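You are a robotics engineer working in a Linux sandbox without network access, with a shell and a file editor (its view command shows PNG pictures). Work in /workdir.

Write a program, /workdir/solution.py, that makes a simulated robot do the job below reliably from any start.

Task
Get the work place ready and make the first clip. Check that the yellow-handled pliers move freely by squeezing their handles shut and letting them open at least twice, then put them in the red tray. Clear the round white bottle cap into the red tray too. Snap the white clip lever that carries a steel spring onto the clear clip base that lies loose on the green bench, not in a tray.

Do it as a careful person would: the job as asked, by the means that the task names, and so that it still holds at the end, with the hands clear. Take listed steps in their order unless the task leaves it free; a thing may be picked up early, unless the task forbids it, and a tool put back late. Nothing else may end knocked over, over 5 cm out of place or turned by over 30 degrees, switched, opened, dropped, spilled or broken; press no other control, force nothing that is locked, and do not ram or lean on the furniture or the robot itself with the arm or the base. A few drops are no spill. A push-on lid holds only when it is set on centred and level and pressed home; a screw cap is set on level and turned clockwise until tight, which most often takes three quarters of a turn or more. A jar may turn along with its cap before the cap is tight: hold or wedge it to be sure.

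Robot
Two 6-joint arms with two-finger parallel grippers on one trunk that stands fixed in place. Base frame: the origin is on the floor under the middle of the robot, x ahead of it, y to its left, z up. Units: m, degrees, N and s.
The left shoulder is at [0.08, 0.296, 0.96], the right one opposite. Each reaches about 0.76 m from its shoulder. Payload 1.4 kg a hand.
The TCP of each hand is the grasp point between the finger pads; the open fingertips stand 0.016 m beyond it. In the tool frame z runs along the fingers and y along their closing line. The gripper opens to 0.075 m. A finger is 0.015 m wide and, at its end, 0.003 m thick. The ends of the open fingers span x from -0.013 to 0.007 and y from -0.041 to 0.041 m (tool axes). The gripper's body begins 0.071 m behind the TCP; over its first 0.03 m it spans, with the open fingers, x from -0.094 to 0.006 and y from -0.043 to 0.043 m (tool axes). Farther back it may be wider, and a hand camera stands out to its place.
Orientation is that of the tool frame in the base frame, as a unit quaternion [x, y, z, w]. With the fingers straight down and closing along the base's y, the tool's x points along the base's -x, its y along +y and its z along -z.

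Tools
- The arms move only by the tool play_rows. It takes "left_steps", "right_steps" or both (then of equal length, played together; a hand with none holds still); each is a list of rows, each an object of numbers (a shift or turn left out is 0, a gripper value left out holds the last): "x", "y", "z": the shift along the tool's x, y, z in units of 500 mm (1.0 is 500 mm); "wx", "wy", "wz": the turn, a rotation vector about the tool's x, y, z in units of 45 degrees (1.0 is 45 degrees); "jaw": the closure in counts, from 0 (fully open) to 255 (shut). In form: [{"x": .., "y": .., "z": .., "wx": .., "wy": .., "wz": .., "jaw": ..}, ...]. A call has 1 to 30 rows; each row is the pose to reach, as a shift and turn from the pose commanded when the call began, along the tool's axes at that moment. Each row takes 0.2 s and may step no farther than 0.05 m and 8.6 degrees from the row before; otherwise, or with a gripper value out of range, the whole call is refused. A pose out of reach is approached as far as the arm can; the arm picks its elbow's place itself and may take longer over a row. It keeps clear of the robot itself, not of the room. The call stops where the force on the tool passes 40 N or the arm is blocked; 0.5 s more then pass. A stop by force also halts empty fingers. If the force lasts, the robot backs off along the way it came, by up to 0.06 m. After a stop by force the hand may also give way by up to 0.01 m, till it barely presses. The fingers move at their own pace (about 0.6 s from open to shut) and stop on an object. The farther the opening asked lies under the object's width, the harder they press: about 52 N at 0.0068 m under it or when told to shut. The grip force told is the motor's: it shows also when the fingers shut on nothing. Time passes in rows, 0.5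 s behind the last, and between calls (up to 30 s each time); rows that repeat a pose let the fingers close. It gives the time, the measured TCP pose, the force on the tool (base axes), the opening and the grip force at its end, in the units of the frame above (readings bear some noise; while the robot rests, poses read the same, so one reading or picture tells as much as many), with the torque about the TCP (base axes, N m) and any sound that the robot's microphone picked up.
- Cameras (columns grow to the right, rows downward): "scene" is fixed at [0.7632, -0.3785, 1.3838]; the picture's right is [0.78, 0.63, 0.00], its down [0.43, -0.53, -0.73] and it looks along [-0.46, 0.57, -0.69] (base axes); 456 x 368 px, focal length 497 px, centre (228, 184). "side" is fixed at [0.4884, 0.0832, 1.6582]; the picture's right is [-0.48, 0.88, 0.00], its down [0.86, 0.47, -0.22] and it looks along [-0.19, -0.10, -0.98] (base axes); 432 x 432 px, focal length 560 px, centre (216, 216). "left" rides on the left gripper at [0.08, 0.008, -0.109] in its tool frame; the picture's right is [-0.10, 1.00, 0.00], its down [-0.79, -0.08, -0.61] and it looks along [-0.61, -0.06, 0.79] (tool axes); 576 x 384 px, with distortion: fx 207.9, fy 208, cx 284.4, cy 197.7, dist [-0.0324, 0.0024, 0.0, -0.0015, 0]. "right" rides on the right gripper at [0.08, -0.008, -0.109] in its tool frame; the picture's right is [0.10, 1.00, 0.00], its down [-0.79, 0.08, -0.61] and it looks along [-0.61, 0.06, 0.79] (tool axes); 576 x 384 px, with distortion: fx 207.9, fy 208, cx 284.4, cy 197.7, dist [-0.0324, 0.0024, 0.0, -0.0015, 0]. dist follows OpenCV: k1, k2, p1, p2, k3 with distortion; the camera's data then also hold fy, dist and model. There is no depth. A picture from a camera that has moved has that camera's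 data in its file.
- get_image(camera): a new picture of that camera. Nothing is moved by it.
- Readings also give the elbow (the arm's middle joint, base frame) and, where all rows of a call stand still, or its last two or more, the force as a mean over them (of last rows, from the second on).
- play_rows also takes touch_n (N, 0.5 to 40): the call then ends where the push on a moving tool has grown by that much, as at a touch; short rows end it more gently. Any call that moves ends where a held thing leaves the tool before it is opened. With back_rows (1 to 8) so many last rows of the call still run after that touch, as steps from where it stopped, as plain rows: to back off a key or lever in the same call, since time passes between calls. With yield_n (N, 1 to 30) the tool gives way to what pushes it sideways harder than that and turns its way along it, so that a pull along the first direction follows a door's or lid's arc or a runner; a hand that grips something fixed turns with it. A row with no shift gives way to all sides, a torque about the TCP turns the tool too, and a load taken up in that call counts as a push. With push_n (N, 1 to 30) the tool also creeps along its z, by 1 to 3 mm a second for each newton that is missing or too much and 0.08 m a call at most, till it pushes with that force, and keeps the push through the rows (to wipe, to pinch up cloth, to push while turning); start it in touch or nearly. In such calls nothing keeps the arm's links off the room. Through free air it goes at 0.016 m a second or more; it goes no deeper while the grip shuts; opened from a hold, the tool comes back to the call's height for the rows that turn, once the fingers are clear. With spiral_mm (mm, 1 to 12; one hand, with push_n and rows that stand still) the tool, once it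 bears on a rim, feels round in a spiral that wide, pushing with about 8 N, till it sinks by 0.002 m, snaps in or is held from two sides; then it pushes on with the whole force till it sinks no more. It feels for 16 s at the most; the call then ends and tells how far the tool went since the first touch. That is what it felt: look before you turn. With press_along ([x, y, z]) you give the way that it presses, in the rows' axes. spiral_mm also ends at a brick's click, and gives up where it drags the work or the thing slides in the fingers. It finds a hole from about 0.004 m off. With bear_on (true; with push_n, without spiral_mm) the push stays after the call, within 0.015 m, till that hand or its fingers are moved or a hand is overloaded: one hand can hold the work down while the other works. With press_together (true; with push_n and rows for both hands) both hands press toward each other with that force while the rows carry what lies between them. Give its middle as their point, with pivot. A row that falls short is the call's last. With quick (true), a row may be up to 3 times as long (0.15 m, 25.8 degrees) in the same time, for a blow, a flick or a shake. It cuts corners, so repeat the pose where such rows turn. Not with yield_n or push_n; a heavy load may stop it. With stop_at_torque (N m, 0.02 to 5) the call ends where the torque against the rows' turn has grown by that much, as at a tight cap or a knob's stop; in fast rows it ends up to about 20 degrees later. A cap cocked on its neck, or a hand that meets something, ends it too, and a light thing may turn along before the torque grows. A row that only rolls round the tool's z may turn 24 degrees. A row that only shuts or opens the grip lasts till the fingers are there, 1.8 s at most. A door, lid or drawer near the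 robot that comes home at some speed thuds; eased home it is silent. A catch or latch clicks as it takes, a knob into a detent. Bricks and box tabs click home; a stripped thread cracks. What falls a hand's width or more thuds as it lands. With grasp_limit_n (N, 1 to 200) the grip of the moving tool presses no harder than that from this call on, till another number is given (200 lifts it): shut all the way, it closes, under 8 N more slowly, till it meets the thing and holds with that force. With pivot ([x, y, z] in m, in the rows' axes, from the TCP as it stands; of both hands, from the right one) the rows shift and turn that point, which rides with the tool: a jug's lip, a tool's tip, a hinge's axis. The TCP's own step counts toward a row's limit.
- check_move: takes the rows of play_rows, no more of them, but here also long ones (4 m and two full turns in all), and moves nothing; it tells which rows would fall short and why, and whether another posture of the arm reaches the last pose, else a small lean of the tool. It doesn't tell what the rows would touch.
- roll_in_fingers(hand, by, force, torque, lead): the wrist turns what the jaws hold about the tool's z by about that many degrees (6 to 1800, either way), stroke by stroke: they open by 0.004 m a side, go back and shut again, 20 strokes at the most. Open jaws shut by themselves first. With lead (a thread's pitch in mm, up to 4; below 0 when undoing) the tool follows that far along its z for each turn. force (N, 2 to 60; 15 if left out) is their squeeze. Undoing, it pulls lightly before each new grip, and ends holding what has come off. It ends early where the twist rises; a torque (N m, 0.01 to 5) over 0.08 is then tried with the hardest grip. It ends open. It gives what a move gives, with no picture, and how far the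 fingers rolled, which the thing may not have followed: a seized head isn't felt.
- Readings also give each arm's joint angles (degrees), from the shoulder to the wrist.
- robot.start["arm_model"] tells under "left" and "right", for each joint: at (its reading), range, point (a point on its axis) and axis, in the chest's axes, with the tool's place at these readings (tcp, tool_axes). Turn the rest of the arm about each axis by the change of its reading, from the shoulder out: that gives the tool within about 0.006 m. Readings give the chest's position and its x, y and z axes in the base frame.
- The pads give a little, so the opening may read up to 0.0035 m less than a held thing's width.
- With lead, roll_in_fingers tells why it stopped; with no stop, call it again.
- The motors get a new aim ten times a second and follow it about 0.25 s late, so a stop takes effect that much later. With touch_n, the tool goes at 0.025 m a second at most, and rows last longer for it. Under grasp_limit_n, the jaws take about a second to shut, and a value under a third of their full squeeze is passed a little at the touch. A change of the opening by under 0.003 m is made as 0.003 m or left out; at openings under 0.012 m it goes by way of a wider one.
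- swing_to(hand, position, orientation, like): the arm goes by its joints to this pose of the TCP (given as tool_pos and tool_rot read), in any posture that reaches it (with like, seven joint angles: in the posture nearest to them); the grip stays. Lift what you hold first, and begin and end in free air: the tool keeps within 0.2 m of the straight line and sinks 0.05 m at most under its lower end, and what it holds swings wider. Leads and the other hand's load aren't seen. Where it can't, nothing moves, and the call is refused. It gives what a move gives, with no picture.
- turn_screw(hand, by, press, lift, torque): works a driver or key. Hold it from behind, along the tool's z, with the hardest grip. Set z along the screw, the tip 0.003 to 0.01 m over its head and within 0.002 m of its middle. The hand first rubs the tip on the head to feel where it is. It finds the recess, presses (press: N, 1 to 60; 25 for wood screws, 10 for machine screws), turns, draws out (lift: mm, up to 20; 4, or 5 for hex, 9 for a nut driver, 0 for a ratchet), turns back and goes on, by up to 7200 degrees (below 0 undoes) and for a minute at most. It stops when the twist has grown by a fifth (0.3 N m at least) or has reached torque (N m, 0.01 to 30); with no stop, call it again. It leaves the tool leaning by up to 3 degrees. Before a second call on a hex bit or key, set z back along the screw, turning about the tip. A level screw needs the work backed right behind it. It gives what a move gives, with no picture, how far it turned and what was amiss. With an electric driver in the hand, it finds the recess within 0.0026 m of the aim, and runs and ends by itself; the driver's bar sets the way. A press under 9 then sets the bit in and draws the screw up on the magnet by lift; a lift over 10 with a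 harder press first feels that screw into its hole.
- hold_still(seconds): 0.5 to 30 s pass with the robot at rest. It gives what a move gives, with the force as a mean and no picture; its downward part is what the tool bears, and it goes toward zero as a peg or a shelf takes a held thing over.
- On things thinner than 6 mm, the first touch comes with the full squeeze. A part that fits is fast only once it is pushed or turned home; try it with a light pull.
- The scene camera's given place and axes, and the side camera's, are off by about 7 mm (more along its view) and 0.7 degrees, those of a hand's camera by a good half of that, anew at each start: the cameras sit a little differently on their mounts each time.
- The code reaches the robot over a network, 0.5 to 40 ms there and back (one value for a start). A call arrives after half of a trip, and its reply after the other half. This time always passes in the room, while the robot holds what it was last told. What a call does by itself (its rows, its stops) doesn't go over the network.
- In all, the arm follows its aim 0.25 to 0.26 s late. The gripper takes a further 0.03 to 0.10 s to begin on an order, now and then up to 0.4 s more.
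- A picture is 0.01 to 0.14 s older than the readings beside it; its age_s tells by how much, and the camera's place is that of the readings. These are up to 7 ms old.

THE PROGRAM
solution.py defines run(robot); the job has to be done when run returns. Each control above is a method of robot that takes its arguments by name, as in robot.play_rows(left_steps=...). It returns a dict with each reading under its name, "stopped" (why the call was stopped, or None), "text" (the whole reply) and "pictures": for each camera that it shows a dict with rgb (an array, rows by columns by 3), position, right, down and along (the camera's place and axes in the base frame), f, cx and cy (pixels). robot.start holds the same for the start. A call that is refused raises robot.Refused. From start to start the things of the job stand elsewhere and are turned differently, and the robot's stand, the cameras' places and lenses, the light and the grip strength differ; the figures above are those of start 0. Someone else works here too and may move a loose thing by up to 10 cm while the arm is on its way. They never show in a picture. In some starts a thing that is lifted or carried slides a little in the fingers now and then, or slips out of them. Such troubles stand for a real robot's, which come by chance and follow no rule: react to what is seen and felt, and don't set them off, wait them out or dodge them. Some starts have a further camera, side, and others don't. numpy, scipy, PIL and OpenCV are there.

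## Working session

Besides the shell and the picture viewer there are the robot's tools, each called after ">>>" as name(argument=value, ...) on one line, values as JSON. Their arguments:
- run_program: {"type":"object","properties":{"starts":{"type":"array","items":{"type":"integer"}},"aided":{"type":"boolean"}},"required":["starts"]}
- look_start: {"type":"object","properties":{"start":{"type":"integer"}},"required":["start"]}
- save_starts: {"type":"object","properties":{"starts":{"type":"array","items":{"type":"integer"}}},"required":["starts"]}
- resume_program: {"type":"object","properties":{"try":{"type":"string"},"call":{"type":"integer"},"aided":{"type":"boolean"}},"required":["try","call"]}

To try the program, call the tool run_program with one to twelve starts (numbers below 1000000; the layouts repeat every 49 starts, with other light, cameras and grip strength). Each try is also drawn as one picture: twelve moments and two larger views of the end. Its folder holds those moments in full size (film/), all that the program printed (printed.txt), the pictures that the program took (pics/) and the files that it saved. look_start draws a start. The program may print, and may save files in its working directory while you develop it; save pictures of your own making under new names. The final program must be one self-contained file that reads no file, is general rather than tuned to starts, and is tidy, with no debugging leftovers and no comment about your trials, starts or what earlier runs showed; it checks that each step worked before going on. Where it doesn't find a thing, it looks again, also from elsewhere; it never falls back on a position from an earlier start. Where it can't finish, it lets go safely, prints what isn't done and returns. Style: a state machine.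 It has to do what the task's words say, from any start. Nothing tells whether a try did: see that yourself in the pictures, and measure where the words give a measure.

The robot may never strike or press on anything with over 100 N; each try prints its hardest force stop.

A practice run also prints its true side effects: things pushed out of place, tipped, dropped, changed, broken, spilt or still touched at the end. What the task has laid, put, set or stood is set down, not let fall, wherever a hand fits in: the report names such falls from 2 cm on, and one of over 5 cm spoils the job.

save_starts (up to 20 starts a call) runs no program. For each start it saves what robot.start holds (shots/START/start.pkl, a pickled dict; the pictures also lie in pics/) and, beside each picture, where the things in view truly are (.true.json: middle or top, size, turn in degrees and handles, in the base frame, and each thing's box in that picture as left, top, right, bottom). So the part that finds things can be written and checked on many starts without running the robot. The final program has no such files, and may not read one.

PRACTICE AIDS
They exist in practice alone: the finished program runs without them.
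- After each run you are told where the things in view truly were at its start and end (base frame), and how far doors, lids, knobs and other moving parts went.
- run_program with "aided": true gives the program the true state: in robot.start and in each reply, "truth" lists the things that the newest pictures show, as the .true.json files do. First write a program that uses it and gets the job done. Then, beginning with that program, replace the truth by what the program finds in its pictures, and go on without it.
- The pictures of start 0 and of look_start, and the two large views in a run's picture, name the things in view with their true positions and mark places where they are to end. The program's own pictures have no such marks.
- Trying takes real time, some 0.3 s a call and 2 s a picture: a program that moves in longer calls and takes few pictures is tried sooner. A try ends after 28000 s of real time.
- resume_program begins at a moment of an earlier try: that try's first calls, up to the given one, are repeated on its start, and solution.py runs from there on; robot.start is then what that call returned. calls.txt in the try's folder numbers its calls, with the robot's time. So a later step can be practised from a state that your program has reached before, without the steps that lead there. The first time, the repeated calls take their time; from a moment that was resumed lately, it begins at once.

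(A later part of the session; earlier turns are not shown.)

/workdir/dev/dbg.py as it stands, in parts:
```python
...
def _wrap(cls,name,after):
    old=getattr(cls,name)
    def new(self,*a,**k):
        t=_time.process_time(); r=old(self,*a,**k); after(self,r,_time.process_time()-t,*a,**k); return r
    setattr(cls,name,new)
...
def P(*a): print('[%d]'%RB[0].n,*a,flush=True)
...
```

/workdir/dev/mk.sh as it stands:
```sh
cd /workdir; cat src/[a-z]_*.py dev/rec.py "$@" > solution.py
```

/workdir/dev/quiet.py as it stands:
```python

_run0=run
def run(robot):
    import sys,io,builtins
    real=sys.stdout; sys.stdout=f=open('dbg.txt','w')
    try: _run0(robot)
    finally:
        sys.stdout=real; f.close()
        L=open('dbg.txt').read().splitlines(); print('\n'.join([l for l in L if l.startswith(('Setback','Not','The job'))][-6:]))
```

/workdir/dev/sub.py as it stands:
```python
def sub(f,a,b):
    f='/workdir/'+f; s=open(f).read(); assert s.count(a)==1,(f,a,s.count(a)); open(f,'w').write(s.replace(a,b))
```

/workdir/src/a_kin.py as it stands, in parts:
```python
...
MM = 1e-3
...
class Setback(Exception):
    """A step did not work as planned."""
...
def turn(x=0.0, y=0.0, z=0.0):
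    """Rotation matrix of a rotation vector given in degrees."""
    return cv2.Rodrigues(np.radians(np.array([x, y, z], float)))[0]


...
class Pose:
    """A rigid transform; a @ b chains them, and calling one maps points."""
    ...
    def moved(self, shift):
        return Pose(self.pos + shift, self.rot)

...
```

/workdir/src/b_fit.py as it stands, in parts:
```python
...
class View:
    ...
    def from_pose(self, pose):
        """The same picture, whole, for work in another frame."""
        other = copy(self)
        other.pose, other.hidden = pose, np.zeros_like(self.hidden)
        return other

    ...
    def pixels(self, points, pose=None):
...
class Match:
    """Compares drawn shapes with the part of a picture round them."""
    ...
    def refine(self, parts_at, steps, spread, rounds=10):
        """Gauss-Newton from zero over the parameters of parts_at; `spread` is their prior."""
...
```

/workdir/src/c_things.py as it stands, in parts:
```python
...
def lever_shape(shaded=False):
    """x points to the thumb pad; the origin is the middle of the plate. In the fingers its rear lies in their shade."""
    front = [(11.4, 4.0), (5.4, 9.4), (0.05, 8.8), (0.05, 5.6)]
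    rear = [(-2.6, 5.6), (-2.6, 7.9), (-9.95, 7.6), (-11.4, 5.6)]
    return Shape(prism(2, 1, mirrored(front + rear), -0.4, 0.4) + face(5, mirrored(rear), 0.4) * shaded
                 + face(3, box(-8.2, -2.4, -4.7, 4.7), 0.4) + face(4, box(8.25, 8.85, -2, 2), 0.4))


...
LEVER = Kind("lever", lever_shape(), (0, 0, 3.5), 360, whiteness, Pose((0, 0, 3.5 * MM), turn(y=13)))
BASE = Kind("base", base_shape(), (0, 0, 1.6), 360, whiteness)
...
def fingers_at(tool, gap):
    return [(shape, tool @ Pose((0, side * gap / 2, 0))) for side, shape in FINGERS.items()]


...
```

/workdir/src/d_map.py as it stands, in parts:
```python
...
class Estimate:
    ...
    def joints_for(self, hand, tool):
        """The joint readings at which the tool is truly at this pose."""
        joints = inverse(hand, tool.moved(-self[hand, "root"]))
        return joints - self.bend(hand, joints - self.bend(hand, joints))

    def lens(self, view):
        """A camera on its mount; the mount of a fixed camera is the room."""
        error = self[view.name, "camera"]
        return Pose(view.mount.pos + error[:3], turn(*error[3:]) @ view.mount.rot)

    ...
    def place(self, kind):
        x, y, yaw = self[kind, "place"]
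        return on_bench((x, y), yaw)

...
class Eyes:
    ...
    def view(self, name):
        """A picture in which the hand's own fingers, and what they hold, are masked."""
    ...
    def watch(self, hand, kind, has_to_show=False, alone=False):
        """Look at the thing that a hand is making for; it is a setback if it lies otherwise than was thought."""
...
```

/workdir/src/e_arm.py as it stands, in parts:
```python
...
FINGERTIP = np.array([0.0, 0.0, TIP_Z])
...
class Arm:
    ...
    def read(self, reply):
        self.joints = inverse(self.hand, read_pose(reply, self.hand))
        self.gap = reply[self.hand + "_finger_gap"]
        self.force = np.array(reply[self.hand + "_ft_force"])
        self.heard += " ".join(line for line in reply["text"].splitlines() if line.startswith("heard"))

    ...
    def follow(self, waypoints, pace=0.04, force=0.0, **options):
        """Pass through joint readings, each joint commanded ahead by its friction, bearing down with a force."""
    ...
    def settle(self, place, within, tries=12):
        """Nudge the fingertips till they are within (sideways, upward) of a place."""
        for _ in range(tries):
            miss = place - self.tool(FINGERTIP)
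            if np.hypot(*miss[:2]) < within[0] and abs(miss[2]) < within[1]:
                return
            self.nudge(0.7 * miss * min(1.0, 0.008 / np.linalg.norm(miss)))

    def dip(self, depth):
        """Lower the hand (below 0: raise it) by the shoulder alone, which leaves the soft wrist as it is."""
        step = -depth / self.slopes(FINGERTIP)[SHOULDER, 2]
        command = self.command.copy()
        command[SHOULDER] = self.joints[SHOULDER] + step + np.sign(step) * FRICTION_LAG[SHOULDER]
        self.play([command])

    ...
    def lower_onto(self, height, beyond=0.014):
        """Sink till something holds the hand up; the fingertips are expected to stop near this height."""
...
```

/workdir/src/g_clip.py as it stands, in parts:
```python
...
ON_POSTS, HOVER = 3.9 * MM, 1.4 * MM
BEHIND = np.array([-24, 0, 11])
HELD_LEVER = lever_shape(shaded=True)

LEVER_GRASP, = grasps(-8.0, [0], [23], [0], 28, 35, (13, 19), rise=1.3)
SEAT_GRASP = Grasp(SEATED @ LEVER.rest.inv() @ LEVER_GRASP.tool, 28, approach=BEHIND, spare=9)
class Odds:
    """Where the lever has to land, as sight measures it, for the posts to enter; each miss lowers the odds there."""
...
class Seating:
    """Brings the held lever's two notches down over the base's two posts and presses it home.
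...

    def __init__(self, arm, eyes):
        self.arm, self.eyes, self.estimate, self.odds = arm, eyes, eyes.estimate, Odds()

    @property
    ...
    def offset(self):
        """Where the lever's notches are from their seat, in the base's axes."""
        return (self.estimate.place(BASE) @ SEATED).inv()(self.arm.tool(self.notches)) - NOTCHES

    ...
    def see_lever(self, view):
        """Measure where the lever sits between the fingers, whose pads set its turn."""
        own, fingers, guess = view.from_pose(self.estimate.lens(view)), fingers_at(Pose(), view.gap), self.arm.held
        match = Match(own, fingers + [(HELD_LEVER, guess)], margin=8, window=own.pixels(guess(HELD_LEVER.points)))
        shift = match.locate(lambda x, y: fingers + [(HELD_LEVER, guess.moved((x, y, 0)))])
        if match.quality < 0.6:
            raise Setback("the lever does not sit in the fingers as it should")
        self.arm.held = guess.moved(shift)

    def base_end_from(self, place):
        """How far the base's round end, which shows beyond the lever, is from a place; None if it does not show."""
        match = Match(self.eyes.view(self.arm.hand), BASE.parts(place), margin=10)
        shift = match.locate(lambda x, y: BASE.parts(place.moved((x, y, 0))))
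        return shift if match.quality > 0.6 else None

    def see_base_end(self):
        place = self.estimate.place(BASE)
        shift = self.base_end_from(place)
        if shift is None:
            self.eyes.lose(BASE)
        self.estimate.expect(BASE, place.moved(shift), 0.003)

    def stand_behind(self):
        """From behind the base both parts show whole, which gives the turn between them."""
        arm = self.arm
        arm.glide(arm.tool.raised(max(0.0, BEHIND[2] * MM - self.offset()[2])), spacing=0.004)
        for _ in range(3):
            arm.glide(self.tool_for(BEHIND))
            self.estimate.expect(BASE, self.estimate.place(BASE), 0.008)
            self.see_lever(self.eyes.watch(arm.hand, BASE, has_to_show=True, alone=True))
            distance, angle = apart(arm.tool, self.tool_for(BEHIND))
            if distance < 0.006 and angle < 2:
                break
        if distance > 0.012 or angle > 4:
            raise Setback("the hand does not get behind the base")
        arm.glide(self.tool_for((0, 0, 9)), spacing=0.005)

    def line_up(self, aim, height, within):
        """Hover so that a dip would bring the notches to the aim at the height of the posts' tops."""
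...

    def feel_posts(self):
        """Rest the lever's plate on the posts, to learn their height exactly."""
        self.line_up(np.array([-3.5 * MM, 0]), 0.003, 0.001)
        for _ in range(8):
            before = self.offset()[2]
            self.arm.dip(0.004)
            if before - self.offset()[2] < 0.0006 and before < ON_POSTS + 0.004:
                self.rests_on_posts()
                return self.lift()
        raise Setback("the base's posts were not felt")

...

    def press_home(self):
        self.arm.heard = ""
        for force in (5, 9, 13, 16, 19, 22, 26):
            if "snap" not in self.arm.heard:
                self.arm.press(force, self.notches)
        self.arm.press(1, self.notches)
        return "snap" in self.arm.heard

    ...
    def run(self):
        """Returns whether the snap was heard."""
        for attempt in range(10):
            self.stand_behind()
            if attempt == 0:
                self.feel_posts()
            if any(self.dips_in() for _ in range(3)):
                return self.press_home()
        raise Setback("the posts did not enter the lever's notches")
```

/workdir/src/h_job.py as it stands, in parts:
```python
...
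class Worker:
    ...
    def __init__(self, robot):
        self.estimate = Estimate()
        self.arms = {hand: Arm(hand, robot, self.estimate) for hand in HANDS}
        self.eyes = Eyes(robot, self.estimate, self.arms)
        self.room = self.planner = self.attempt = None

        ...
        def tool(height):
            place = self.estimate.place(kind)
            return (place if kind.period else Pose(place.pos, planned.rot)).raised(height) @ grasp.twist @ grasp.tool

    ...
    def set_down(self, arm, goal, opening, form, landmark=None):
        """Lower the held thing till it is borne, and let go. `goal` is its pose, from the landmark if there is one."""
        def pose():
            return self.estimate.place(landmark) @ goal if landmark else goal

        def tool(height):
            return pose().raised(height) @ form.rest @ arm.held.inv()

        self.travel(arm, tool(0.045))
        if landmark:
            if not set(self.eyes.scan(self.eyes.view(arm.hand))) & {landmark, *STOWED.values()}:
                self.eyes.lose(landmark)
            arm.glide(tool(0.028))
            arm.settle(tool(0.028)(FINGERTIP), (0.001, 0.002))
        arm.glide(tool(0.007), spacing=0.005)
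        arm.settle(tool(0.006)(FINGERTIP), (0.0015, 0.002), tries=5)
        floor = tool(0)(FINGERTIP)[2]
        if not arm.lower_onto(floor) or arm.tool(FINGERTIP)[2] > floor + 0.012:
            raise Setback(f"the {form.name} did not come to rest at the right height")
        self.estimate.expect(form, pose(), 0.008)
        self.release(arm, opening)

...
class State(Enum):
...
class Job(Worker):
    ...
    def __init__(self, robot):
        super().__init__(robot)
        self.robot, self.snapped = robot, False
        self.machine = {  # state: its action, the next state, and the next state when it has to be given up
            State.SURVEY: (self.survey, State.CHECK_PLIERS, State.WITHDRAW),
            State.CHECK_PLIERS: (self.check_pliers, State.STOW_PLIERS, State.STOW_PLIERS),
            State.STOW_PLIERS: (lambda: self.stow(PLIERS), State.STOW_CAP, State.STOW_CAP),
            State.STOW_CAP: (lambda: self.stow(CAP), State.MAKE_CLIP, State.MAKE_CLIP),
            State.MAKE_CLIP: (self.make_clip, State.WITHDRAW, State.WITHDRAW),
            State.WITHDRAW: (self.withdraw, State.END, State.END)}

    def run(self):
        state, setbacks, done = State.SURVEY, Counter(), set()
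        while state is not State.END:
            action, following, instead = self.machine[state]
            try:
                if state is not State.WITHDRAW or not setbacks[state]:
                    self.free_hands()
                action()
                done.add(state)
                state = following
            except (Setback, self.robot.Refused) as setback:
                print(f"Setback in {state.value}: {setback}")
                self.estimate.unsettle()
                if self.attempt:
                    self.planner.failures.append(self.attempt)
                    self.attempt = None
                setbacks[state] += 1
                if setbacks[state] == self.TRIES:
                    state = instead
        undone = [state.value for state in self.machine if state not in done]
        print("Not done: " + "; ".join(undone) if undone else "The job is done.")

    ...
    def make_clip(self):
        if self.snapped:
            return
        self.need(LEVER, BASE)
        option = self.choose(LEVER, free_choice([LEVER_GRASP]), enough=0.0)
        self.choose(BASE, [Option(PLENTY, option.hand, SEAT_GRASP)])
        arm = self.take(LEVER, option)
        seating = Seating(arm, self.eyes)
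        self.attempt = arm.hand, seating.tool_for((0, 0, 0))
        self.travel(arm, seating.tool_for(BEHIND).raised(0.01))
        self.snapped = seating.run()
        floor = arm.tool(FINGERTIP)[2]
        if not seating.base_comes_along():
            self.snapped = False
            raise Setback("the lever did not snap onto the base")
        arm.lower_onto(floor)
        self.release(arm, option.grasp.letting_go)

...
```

```bash
cd /workdir && cp -r src old/src7b && cat > /tmp/ed.py <<'EOF'
exec(open('/workdir/dev/sub.py').read())
g='src/g_clip.py'; h='src/h_job.py'
sub(g,'''    def __init__(self, arm, eyes):
        self.arm, self.eyes, self.estimate, self.odds = arm, eyes, eyes.estimate, Odds()
''','''    def __init__(self, arm, eyes, picky):
        self.arm, self.eyes, self.picky = arm, eyes, picky
        self.estimate, self.odds = eyes.estimate, Odds()
''')
sub(g,'''        self.arm.held = guess.moved(shift)

''','''        self.arm.held = guess.moved(shift)

    def lever_tilt(self, view):
        """By how much the lever is pitched and rolled between the fingers, judged by colour alone."""
        own, fingers, held = view.from_pose(self.estimate.lens(view)), fingers_at(Pose(), view.gap), self.arm.held
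        match = Match(own, fingers + [(HELD_LEVER, held)], 10, own.pixels(held(HELD_LEVER.points)), unshaded=True)

        def parts(x):
            match.blur = 0.3 + 0.25 * np.exp(x[4])
            tilted = Pose(held.pos + [x[0] * MM, x[1] * MM, 0], held.rot @ turn(y=x[2]) @ turn(x=x[3]))
            return fingers + [(HELD_LEVER, tilted)]

        return match.refine(parts, [0.2, 0.2, 1, 1, 0.3], [5, 5, 20, 20, 1], rounds=14)[2:4] - USUAL_TILT

''')
sub(g,'''HELD_LEVER = lever_shape(shaded=True)
''','''HELD_LEVER = lever_shape(shaded=True)
USUAL_TILT, MOST_TILT = np.array([3.5, 1.0]), 7.0
''')
sub(g,'''            self.see_lever(self.eyes.watch(arm.hand, BASE, has_to_show=True, alone=True))
''','''            view = self.eyes.watch(arm.hand, BASE, has_to_show=True, alone=True)
            self.see_lever(view)
''')
sub(g,'''            raise Setback("the hand does not get behind the base")
''','''            raise Setback("the hand does not get behind the base")
        if self.picky and np.abs(self.lever_tilt(view)).max() > MOST_TILT:
            raise Setback("the lever sits askew between the fingers")
''')
sub(g,'''    def feel_posts(self):
        """Rest the lever's plate on the posts, to learn their height exactly."""
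        self.line_up(np.array([-3.5 * MM, 0]), 0.003, 0.001)
        for _ in range(8):
            before = self.offset()[2]
            self.arm.dip(0.004)
            if before - self.offset()[2] < 0.0006 and before < ON_POSTS + 0.004:
''','''    def sinks(self, depth, least):
        before = self.offset()[2]
        self.arm.dip(depth)
        return before - self.offset()[2] > least

    def is_borne(self):
        """A stop may be no more than the shoulder's friction, which a deeper dip overcomes."""
        return not self.sinks(0.004, 0.6 * MM) and not self.sinks(0.007, 1.2 * MM)

    def feel_posts(self):
        """Rest the lever's plate on the posts, to learn their height exactly."""
        self.line_up(np.array([-3.5 * MM, 0]), 0.003, 0.001)
        for _ in range(8):
            if self.is_borne() and self.offset()[2] < ON_POSTS + 0.004:
''')
sub(g,'''            self.arm.dip(0.004)
        if self.offset()[2] < ON_POSTS - 1.3 * MM:
''','''            self.arm.dip(0.004)
        if self.offset()[2] > ON_POSTS + 0.6 * MM:
            self.arm.dip(0.007)
        if self.offset()[2] < ON_POSTS - 1.3 * MM:
''')
sub(g,'''    def press_home(self):
''','''    def wiggle(self):
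        """Slide the lever a little to all sides, so that it sinks squarely between the posts before it is pressed."""
        start, axes = self.arm.tool, self.estimate.place(BASE).rot
        for shift in 1.2 * MM * np.array([[1, 0, 0], [-1, 0, 0], [0, 1, 0], [0, -1, 0], [0, 0, 0]]):
            self.arm.follow([self.estimate.joints_for(self.arm.hand, start.moved(axes @ shift))], force=1.5)

    def press_home(self):
''')
sub(g,'''                return self.press_home()
''','''                self.wiggle()
                return self.press_home()
''')
sub(h,'''        if not arm.lower_onto(floor) or arm.tool(FINGERTIP)[2] > floor + 0.012:
''','''        if form is LEVER:  # a push would drive its spring out
            arm.settle(tool(0.0005)(FINGERTIP), (0.002, 0.001), tries=5)
        elif not arm.lower_onto(floor) or arm.tool(FINGERTIP)[2] > floor + 0.012:
''')
sub(h,'''        self.robot, self.snapped = robot, False
''','''        self.robot, self.snapped, self.setbacks = robot, False, Counter()
''')
sub(h,'''        state, setbacks, done = State.SURVEY, Counter(), set()
''','''        state, done = State.SURVEY, set()
''')
sub(h,"not setbacks[state]:","not self.setbacks[state]:")
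sub(h,'''                setbacks[state] += 1
                if setbacks[state] == self.TRIES:''','''                self.setbacks[state] += 1
                if self.setbacks[state] == self.TRIES:''')
sub(h,"seating = Seating(arm, self.eyes)","seating = Seating(arm, self.eyes, picky=self.setbacks[State.MAKE_CLIP] < 3)")
EOF
python3 /tmp/ed.py && cat src/c_things.py | sed -n 1,230p
```

```text
# ---------------------------------------------------------------- the things of the job

def lever_shape(shaded=False):
    """x points to the thumb pad; the origin is the middle of the plate. In the fingers its rear lies in their shade."""
    front = [(11.4, 4.0), (5.4, 9.4), (0.05, 8.8), (0.05, 5.6)]
    rear = [(-2.6, 5.6), (-2.6, 7.9), (-9.95, 7.6), (-11.4, 5.6)]
    return Shape(prism(2, 1, mirrored(front + rear), -0.4, 0.4) + face(5, mirrored(rear), 0.4) * shaded
                 + face(3, box(-8.2, -2.4, -4.7, 4.7), 0.4) + face(4, box(8.25, 8.85, -2, 2), 0.4))


def base_shape():
    """x points to the round end with the hole."""
    plate = mirrored(np.vstack([arc(8.7, 0, 7.06, 0, 128, 8), [(-1.05, 7.1), (-14.3, 7.1), (-15.75, 5.0)]]))
    patches = face(1, plate, 0) + face(1, plate, 1.6) + walls(2, plate, 0, plate, 1.6)
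    for hole in (arc(10.25, 0, 1.9, count=12), box(-10.7, -5.25, 3.45, 4.2), box(-10.7, -5.25, -4.2, -3.45)):
        patches += face(0, hole, 0.8)
    patches += prism(3, 3, box(-14.55, -11.55, -4.8, 4.8), 1.6, 2.3) + prism(3, 3, box(-4.8, -3.2, -7.1, 7.1), 1.6, 3.4)
    for side in (1, -1):
        patches += prism(4, 4, box(-4.8, -3.2, 5.9 * side, 7.1 * side), 1.6, 6.1)
    return Shape(patches)


def pliers_shape():
    """x points from the pivot to the handles."""
    spine = np.array([(15.1, 8.3), (22, 16.1), (31, 22.7), (41, 26.9), (51, 28.7), (61, 28.3), (73.7, 24.9)])
    radius = np.array([[4.1, 5.0, 4.5, 4.4, 4.3, 4.1, 2.6]]).T
    along = np.gradient(spine, axis=0)
    across = along[:, ::-1] * [-1, 1] / np.linalg.norm(along, axis=1, keepdims=True)
    steel = mirrored([(16, 4.1), (13, 11.2), (3, 6.7), (-10, 9.4), (-42.9, 8.6), (-42.9, 7.3), (-6.1, 1)])
    patches = prism(2, 2, steel, 3, 7)
    for side in ([1, 1], [1, -1]):
        for angle in np.radians([-60, -30, 0, 30, 60]):
            width = across * radius * np.cos(angle)
            patches += face(1, np.vstack([spine + width, (spine - width)[::-1]]) * side, 5 + 4.7 * np.sin(angle))
    return Shape(patches)


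def tray_shape(walls_only=False):
    rim = rounded_box(111.8, 87.4, 10.9)
    top = [] if walls_only else face(3, rim, 28) + face(1, rounded_box(101, 76.6, 5.5), 28)
    return Shape(walls(2, rounded_box(100.5, 74, 9), 0, rim, 28) + top)


def finger_shape(side):
    """In the tool's axes with the jaws shut; a section is z, far x, inner y and outer y."""
    sections = [(17, 2, 1.7, 2.9), (14.5, -5.9, 0.9, 3.7), (-1.5, -19, 0.9, 6.5), (-13.5, -29.7, 0.9, 8.8),
                (-31.5, -41, 0.9, 18.8)]
    pad = [[(far, inner, z), (6, inner, z)] for z, far, inner, _ in sections]
    edge = [[(6, inner, z), (6, outer, z)] for z, _, inner, outer in sections]
    return Shape([(material, np.array(a + b[::-1]) * [MM, side * MM, MM])
                  for material, lines in ((1, pad), (2, edge)) for a, b in zip(lines, lines[1:])])


def whiteness(rgb):
    return rgb.min(-1) - 0.5 * np.abs(rgb[..., 1] - rgb[..., 0])


def yellowness(rgb):
    return np.maximum(rgb[..., :2].min(-1) - rgb[..., 2], 0)


def redness(rgb):
    return rgb[..., 0] - rgb[..., 1:].max(-1)


def is_bench(rgb):
    red, green, blue = np.moveaxis(rgb, -1, 0)
    return (green - red > 0.05 * green + 3) & (blue - green < 0.3 * (green - red) + 0.03 * green)


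def is_red(rgb):
    return redness(rgb) > 0.25 * rgb[..., 0] + 5


def is_yellow(rgb):
    return yellowness(rgb) > 0.3 * rgb[..., 0] + 10


def is_light_blue(rgb):
    red, green, blue = np.moveaxis(rgb, -1, 0)
    return (blue - red > 0.55 * blue + 10) & (0.55 * blue < green) & (green < 0.9 * blue)


def is_red_or_bench(rgb):
    return is_red(rgb) | is_bench(rgb)


class Kind:
    """How a thing looks: `rest` is its pose as it lies, `mark` the point by which it is located, `period` the
    turn after which it looks the same, `tint` the colour measure that makes it stand out from its `ground`, and
    `screen` the part of it that can hide other things."""

    def __init__(self, name, shape, mark, period, tint, rest=None, ground=is_bench, screen=None):
        self.name, self.shape, self.period, self.tint, self.ground = name, shape, period, tint, ground
        self.mark, self.rest, self.screen = np.array(mark) * MM, rest or Pose(), screen or shape
        self.outline = self.rest(shape.points)
        self.edges = cKDTree(wire(shape.loops(self.rest), 2 * MM))
        self.radius = np.linalg.norm((self.outline - self.mark)[:, :2], axis=1).max()
        self.cell = max(1.2 * MM, self.radius / 30)
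        self.least_shown = 0.25 if tint is not whiteness else 0.7 if period else 0.55

    def parts(self, pose):
        return [(self.shape, pose @ self.rest)]

    def share_shown(self, view, pose):
        return view.shows(pose(self.edges.data))

    def stencil(self, yaw):
        """The thing from above, and the zone in which that is compared."""
        half = int(self.radius / self.cell) + 5
        canvas = np.zeros((8 * half + 4,) * 2, np.uint8)
        plan = ((self.outline - self.mark) @ turn(z=yaw).T)[:, :2] / self.cell * 4 + 4 * half + 1.5
        for material, corners in zip(self.shape.materials, np.split(np.round(plan).astype(np.int32), self.shape.cuts)):
            if material == 1 or self.tint is not yellowness:
                cv2.fillPoly(canvas, [corners], 255 * (material > 0))
        stencil = cv2.resize(canvas, (2 * half + 1,) * 2, interpolation=cv2.INTER_AREA).astype(np.float32) / 255
        zone = cv2.dilate((stencil > 0.3).astype(np.float32), cv2.getStructuringElement(cv2.MORPH_ELLIPSE, (9, 9)))
        return cv2.GaussianBlur(stencil, (0, 0), 0.7), zone / zone.sum()


LEVER = Kind("lever", lever_shape(), (0, 0, 3.5), 360, whiteness, Pose((0, 0, 3.5 * MM), turn(y=13)))
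BASE = Kind("base", base_shape(), (0, 0, 1.6), 360, whiteness)
CAP = Kind("cap", Shape(prism(2, 1, arc(0, 0, 14.15), 0, 11)), (0, 0, 8), 0, whiteness)
PLIERS = Kind("pliers", pliers_shape(), (30, 0, 5), 360, yellowness)
TRAY = Kind("tray", tray_shape(), (0, 0, 24), 180, redness, screen=tray_shape(walls_only=True))
KINDS = (TRAY, PLIERS, CAP, BASE, LEVER)

# The pliers are longer than the tray: in it they lie with the nose on its floor and the handles on its rim.
STOWED = {PLIERS: Kind("pliers", PLIERS.shape, (27.6, 0, 25.4), 360, yellowness,
                       Pose((0, 0, 12.6 * MM), turn(y=-15.5)), is_red_or_bench),
          CAP: Kind("cap", CAP.shape, (0, 0, 12), 0, whiteness, Pose((0, 0, 4 * MM)), is_red)}
LIKENESS_TO_FIND, LIKENESS_TO_TRACK, LIKENESS_OF_NOTHING = 0.8, 0.65, 0.4
FINGERS = {side: finger_shape(side) for side in (1, -1)}


def fingers_at(tool, gap):
    return [(shape, tool @ Pose((0, side * gap / 2, 0))) for side, shape in FINGERS.items()]


def likely_poses(view, kind, centre, radius, yaws):
    """Poses near a place at which the picture, laid flat on the bench, resembles the thing from above."""
    steps = np.arange(-radius - kind.radius, radius + kind.radius, kind.cell)
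    x, y = np.meshgrid(centre[0] + steps, centre[1] + steps)
    grid = np.dstack([x, y, np.full(x.shape, BENCH_Z + kind.mark[2])])
    known = view.sample(view.hidden, grid, outside=1) == 0
    if not known.any():
        return []
    rgb = view.sample(view.rgb, grid)
    plan = kind.tint(rgb)
    plan[~known] = np.median(plan[known])
    scores = []
    for yaw in yaws:
        stencil, zone = kind.stencil(yaw)
        stencil -= (stencil * zone).sum()
        spread = cv2.filter2D(plan * plan, -1, zone) - cv2.filter2D(plan, -1, zone) ** 2
        scores.append(cv2.filter2D(plan, -1, stencil * zone) / np.sqrt((stencil ** 2 * zone).sum() * (spread + 100)))
    ring = cv2.circle(np.zeros_like(zone), (len(zone) // 2,) * 2, len(zone) // 2 - 1, 1, 2)
    on_ground = cv2.filter2D(np.float32(kind.ground(rgb) | ~known), -1, ring / ring.sum()) > 0.5
    best = np.max(scores, 0) * on_ground * (np.hypot(x - centre[0], y - centre[1]) < radius)
    rows, cols = np.nonzero((best > max(0.45, best.max() - 0.15)) & (best >= cv2.dilate(best, np.ones((9, 9)))))
    poses = []
    for row, col in sorted(zip(rows, cols), key=lambda at: -best[at])[:3]:
        rot = turn(z=yaws[np.argmax([score[row, col] for score in scores])])
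        poses.append(Pose(grid[row, col] - rot @ kind.mark, rot))
    return poses


class Sighting:
    """A thing's shape fitted to a picture, starting from a pose near the right one."""

    def __init__(self, view, kind, guess):
        self.view, self.kind = view, kind
        mark = guess(kind.mark)
        ray = mark - view.pose.pos
        pixel = np.linalg.norm(ray) / view.focal[0]
        self.size = kind.radius / pixel
        match = Match(view, kind.parts(guess), margin=9, unshaded=kind.tint is yellowness)

        def pose_at(x):
            match.blur = 0.3 + 0.25 * np.exp(x[4])
            rot = turn(z=x[2] * bool(kind.period)) @ guess.rot
            return Pose(mark + pixel * np.array([x[0], x[1], 0]) + ray * x[3] - rot @ kind.mark, rot)

        self.pose = pose_at(match.refine(lambda x: kind.parts(pose_at(x)),
                                         steps=[0.3, 0.3, 20 / self.size, 0.3 / self.size, 0.3],
                                         spread=[10, 10, 20, 0.02 if kind.tint is whiteness else 0.002, 1]))
        self.likeness = match.likeness(kind.parts(self.pose), kind.tint, 4 if kind.tint is whiteness else self.size)
        self.misfit = 1 - match.quality
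        self.shown = kind.share_shown(view, self.pose)
        self.measure = self.measure_of(view.pose, self.pose)

    def measure_of(self, camera, pose):
        """Column and row of the thing, the direction of its axis in the picture and the log of its range."""
        mark = pose(self.kind.mark)
        middle, ahead = self.view.pixels([mark, mark + 0.01 * pose.rot[:, 0]], camera)
        return np.r_[middle, heading(ahead - middle), np.log(np.linalg.norm(mark - camera.pos))]

    def right_way_round(self, margin=1.0):
        """The two ends of the base look much alike: this fit, or the opposite one if that is better."""
        if self.kind is not BASE or self.shown < 0.9:
            return self
        other = Sighting(self.view, self.kind, self.pose @ Pose(rot=turn(z=180)))
        return other if margin * other.misfit < self.misfit else self


def ranked_sightings(view, kind, poses, least_shown, least_likeness):
    fits = [Sighting(view, kind, pose) for pose in poses]
    return sorted((fit for fit in fits if fit.shown > least_shown and fit.likeness > least_likeness),
                  key=lambda fit: -fit.likeness)


def sighting_near(view, kind, place, radius, least_likeness):
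    """The best fit of a thing close to its expected pose."""
    poses = likely_poses(view, kind, place(kind.mark), radius, place.yaw + np.array([-10, 0, 10] if kind.period else [0]))
    poses = poses[:2 if kind.tint is whiteness else 1] + [place]
    return next(iter(ranked_sightings(view, kind, poses, kind.least_shown - 0.1, least_likeness)), None)


def sighting_anywhere(view, kind, centre, radius):
    """The best fit of a thing in a circle, unless another thing of its colour fits there better."""
    def fits(what, at, within, to_beat):
        poses = likely_poses(view, what, at, within, np.arange(0, what.period or 1, 15))
        return ranked_sightings(view, what, poses, max(what.least_shown, 0.55), to_beat)

    rivals = [other for other in KINDS if other.name != kind.name and other.tint is kind.tint]
    for fit in fits(kind, centre, radius, LIKENESS_TO_FIND):
        if not any(fits(other, fit.pose(kind.mark), 0.008, fit.likeness) for other in rivals):
            return fit.right_way_round()
    return None
```

```bash
cd /workdir && cat src/d_map.py
```

```text
# ---------------------------------------------------------------- what is known of arms, cameras and things

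WORK_CENTRE, WORK_RADIUS = (0.48, 0.0), 0.34
PLAY = np.array([0.12, 0.12, 0.12, 0.15, 0.15, 0.15])


def gravity_load(joints):
    """Rough torque of the arm's weight on each joint, about 1 where it is greatest."""
    _, shoulder, elbow, pitch, side, _ = np.radians(joints)
    hand = 0.26 * np.sin(shoulder + elbow + pitch)
    forearm = hand + 0.6 * np.sin(shoulder + elbow - 0.24)
    return np.array([0, forearm + 0.74 * np.sin(shoulder), forearm, hand, -0.2 * np.sin(side), 0])


class Estimate:
    """A Kalman filter over the errors of the arms and cameras and the places of the things on the bench."""

    def __init__(self):
        self.slots, self.x, self.cov = {}, np.zeros(0), np.zeros((0, 0))
        for hand in HANDS:
            self.reset((hand, "zero"), [2, 2, 2, 3, 3, 4])
            self.reset((hand, "sag"), [0.1, 1, 1, 1, 1, 0.1])
            self.reset((hand, "play"), PLAY)
            self.reset((hand, "root"), [6 * MM] * 3)
            self.reset((hand, "camera"), [4 * MM] * 3 + [0.4] * 3)
        for camera in ("scene", "side"):
            self.reset((camera, "camera"), [9 * MM] * 3 + [0.8] * 3)

    def __getitem__(self, key):
        return self.x[self.slots[key]]

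    def reset(self, key, spread, value=0.0):
        if key not in self.slots:
            self.slots[key] = np.arange(len(spread)) + len(self.x)
            self.x, self.cov = np.pad(self.x, (0, len(spread))), np.pad(self.cov, (0, len(spread)))
        at = self.slots[key]
        self.x[at], self.cov[at], self.cov[:, at] = value, 0, 0
        self.cov[at, at] = np.square(spread)

    def fade(self, hand, kept):
        """An arm that has moved keeps only a part of the play that was seen in it."""
        at = self.slots[hand, "play"]
        self.x[at] *= kept
        self.cov[at] *= kept
        self.cov[:, at] *= kept
        self.cov[at, at] += (1 - kept ** 2) * PLAY ** 2

    def unsettle(self):
        """After a setback, trust what has been learnt a little less."""
        for (_, what), at in self.slots.items():
            self.cov[at, at] += np.square({"root": 2 * MM, "zero": 0.2, "place": [2 * MM, 2 * MM, 2]}.get(what, 0))

    def take_height(self, hand, residual, noise):
        """A touch tells the hand's height better than sight has."""
        at = self.slots[hand, "root"][2]
        self.cov[at, at] += (noise + abs(residual()[0])) ** 2
        self.update([hand], residual, [noise], gate=np.inf)

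    def slopes(self, owners, function):
        value = function()
        slopes = np.zeros((len(value), len(self.x)))
        for index in np.concatenate([at for key, at in self.slots.items() if key[0] in owners]):
            self.x[index] += 1e-5
            slopes[:, index] = (function() - value) / 1e-5
            self.x[index] -= 1e-5
        return value, slopes

    def update(self, owners, residual, noise, gate=5.0):
        """Take in a measurement; returns False, and changes nothing, if it is too far from what is expected."""
        before = self.x.copy()
        for _ in range(3):
            value, slopes = self.slopes(owners, residual)
            surprise = value - slopes @ (self.x - before)
            spread = slopes @ self.cov @ slopes.T + np.diag(np.square(noise))
            gain = np.linalg.solve(spread, slopes @ self.cov).T
            self.x = before - gain @ surprise
        if surprise @ np.linalg.solve(spread, surprise) > gate ** 2:
            self.x = before
            return False
        self.cov -= gain @ spread @ gain.T
        return True

    def bend(self, hand, joints):
        return self[hand, "zero"] + self[hand, "play"] + self[hand, "sag"] * gravity_load(joints)

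    def tool(self, hand, joints):
        """Where the tool truly is at these joint readings."""
        return forward(hand, joints + self.bend(hand, joints)).moved(self[hand, "root"])

    def joints_for(self, hand, tool):
        """The joint readings at which the tool is truly at this pose."""
        joints = inverse(hand, tool.moved(-self[hand, "root"]))
        return joints - self.bend(hand, joints - self.bend(hand, joints))

    def lens(self, view):
        """A camera on its mount; the mount of a fixed camera is the room."""
        error = self[view.name, "camera"]
        return Pose(view.mount.pos + error[:3], turn(*error[3:]) @ view.mount.rot)

    def camera(self, view):
        return self.tool(view.name, view.joints) @ self.lens(view) if view.name in HANDS else self.lens(view)

    def knows(self, kind):
        return (kind, "place") in self.slots

    def things(self):
        return [owner for owner, what in self.slots if what == "place"]

    def place(self, kind):
        x, y, yaw = self[kind, "place"]
        return on_bench((x, y), yaw)

    def forget(self, kind):
        self.slots.pop((kind, "place"), None)

    def expect(self, kind, pose, spread=0.05):
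        self.reset((kind, "place"), [spread, spread, 1000 * spread], [*pose.pos[:2], pose.yaw])

    def doubt(self, view, kind):
        """How far (m) from its expected place a thing may show in this view."""
        mark = lambda: self.camera(view).inv()(self.place(kind)(kind.mark))
        _, slopes = self.slopes((view.name, kind), mark)
        return np.sqrt(np.trace(slopes @ self.cov @ slopes.T))

    def take_sighting(self, sighting):
        view, kind = sighting.view, sighting.kind

        def residual():
            rest = sighting.measure_of(self.camera(view), self.place(kind)) - sighting.measure
            return np.r_[rest[:2], wrap(rest[2] * 360 / kind.period) * kind.period / 360 if kind.period else 0, rest[3]]

        off = np.linalg.norm(residual()[:2])
        flaws = 0.2 * max(0.05, 0.92 - sighting.likeness) + 0.06 * (1 - sighting.shown) ** 2
        pixel = 0.3 + flaws * sighting.size + 0.02 * off + 3 * (1 - sighting.shown)
        ranged = kind in (LEVER, BASE) and sighting.shown > 0.95
        noise = [pixel, pixel, 0.5 + 60 * pixel / sighting.size, 0.005 + 0.3 / sighting.size if ranged else 10]
        return self.update((view.name, kind), residual, noise)

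    def take_fingertips(self, view):
        """Learn where a hand's camera sits from where its open fingers show."""
        tips = np.array([[6, 1000 * view.gap / 2 + 2, 14], [6, -1000 * view.gap / 2 - 2, 14]]) * MM
        own = view.from_pose(self.lens(view))
        window = own.pixels(np.vstack([tips * [1, 1.4, 1], tips * [1, 1.3, -0.6]]))
        match = Match(own, fingers_at(Pose(), view.gap), margin=22, window=window)
        drawn = match.cover(fingers_at(Pose(), view.gap)).sum(1).reshape(match.rgb.shape[:2])[16:-16, 16:-16]
        corner = cv2.minMaxLoc(cv2.matchTemplate(-np.log(match.rgb.max(2) + 20), drawn, cv2.TM_CCOEFF_NORMED))[3]
        shift = (np.array(corner) - 16) / own.focal * np.linalg.norm(own.pose.pos - tips.mean(0))

        def tool_at(x):
            return Pose(own.pose.rot @ (x + [*shift, 0]))

        match = Match(own, fingers_at(tool_at(np.zeros(3)), view.gap), margin=7, window=window + np.array(corner) - 16)
        tool = tool_at(match.refine(lambda x: fingers_at(tool_at(x), view.gap), [2e-4, 2e-4, 5e-4], [0.01] * 3))
        seen = own.pixels(tool(tips))
        return match.quality > 0.9 and self.update(
            (view.name,), lambda: (own.pixels(tips, self.lens(view)) - seen).ravel(), [0.4, 0.8] * 2, gate=4.0)


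class Eyes:
    """Takes pictures and keeps the estimate in step with them."""

    def __init__(self, robot, estimate, arms):
        self.robot, self.estimate, self.arms = robot, estimate, arms
        self.fixed = [name for name in ("side", "scene") if name in robot.start["pictures"]]
        self.mounts = {hand: read_pose(robot.start, hand).inv() @ View(hand, robot.start["pictures"][hand]).told
                       for hand in HANDS}
        self.last_joints = {hand: np.zeros(6) for hand in HANDS}

    def view(self, name):
        """A picture in which the hand's own fingers, and what they hold, are masked."""
        view = View(name, self.robot.get_image(camera=name)["pictures"][name])
        view.mount = self.mounts.get(name, view.told)
        if name in HANDS:
            view.gap, view.joints = self.arms[name].gap, self.arms[name].joints
            moved = np.abs(view.joints - self.last_joints[name]).max()
            self.estimate.fade(name, np.exp(-np.sqrt(moved / 15)))
            self.last_joints[name] = view.joints
            if view.gap > 0.07:
                self.estimate.take_fingertips(view)
            arm, view.pose = self.arms[name], self.estimate.lens(view)
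            view.hidden[int(view.pixels([0.006, 0, -0.03])[1]):] = 1
            view = view.without(fingers_at(Pose(), view.gap) + ([(arm.load.shape, arm.held)] if arm.load else []))
        view.pose = self.estimate.camera(view)
        return view

    def uncluttered(self, view, kind):
        """The view without the other things that stand before this one, or lie in it."""
        others = [(other.screen, self.estimate.place(other) @ other.rest)
                  for other in self.estimate.things() if other is not kind]
        distance = np.linalg.norm(self.estimate.place(kind)(kind.mark) - view.pose.pos)
        return view.without(others, np.inf if kind is TRAY else distance)

    def in_sight(self, view, kind):
        return kind.share_shown(self.uncluttered(view, kind), self.estimate.place(kind)) > kind.least_shown

    def track(self, view, kind):
        """See a thing where it is expected, and learn from that."""
        if not self.estimate.knows(kind) or not self.in_sight(view, kind):
            return False
        radius, place = 0.006 + 2.5 * self.estimate.doubt(view, kind), self.estimate.place(kind)
        sighting = sighting_near(self.uncluttered(view, kind), kind, place, radius, LIKENESS_TO_TRACK)
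        if sighting and view.name in HANDS and (opposite := sighting.right_way_round(1.3)) is not sighting:
            self.estimate.expect(kind, place @ Pose(rot=turn(z=180)), 0.008)
            sighting = opposite
        return self.learn(view, sighting)

    def misses(self, view, kind):
        """Whether the picture shows a thing's place with nothing like it there."""
        return self.in_sight(view, kind) and not sighting_near(
            self.uncluttered(view, kind), kind, self.estimate.place(kind), 0.006, LIKENESS_OF_NOTHING)

    def search(self, view, kind, seen):
        """Look for a thing in any turn all over the work place, or the tray, but not where others have been seen."""
        taken = [(other.screen, self.estimate.place(other) @ other.rest) for other in seen
                 if other is not TRAY or kind in KINDS]
        area = (WORK_CENTRE, WORK_RADIUS) if kind in KINDS else (self.estimate.place(TRAY).pos, 0.06)
        sighting = sighting_anywhere(view.without(taken), kind, *area)
        if sighting:
            mark = sighting.pose(kind.mark)
            self.estimate.expect(kind, sighting.pose.moved(view.onto_height(mark, BENCH_Z + kind.mark[2]) - mark))
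        return self.learn(view, sighting)

    def learn(self, view, sighting):
        if sighting is None or not self.estimate.take_sighting(sighting):
            return False
        view.pose = self.estimate.camera(view)
        return True

    def scan(self, view, wanted=()):
        """Track all known things, big ones first, and search for missing wanted ones; returns what was seen."""
        known = sorted(self.estimate.things(), key=lambda kind: -kind.radius)
        seen = [kind for kind in known if self.track(view, kind)]
        for kind in wanted:
            if kind.name not in [other.name for other in seen] and self.search(view, kind, seen):
                seen.append(kind)
        return seen

    def lose(self, kind):
        self.estimate.forget(kind)
        raise Setback(f"the {kind.name} is not where it was")

    def watch(self, hand, kind, has_to_show=False, alone=False):
        """Look at the thing that a hand is making for; it is a setback if it lies otherwise than was thought."""
        view, before = self.view(hand), self.estimate.place(kind)
        seen = self.track(view, kind) if alone else kind in self.scan(view)
        if not seen and (has_to_show or self.misses(view, kind)):
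            self.lose(kind)
        if apart(self.estimate.place(kind), before)[1] > 90:
            raise Setback(f"the {kind.name} lies the other way round")
        return view
```

```bash
cd /workdir && cat >> dev/dbg.py <<'EOF'
_wrap(Seating,'lever_tilt',lambda s,r,t,v:P('  tilt',r))
_sk=Seating.sinks
def _s(s,d,l):
    b=s.offset()[2]; r=_sk(s,d,l); P('    sinks %.0f: %.1f -> %.1f Fz %.1f'%(d*1000,b*1000,s.offset()[2]*1000,s.arm.force[2])); return r
Seating.sinks=_s
WALL=3300
EOF
echo "SKIP=(State.CHECK_PLIERS,State.STOW_PLIERS,State.STOW_CAP)" > dev/seatonly.py
sh dev/mk.sh dev/dbg.py dev/quiet.py dev/seatonly.py && python3 -c "import ast;ast.parse(open('solution.py').read())" && df -h /workdir | tail -1 && du -sh runs && ls runs | tail -5
```

```text
/dev/vda        252G  9.6G   72G  12% /
7.5G	runs
041_start94
042_start61
043_start61
044_start61
045_start61
```

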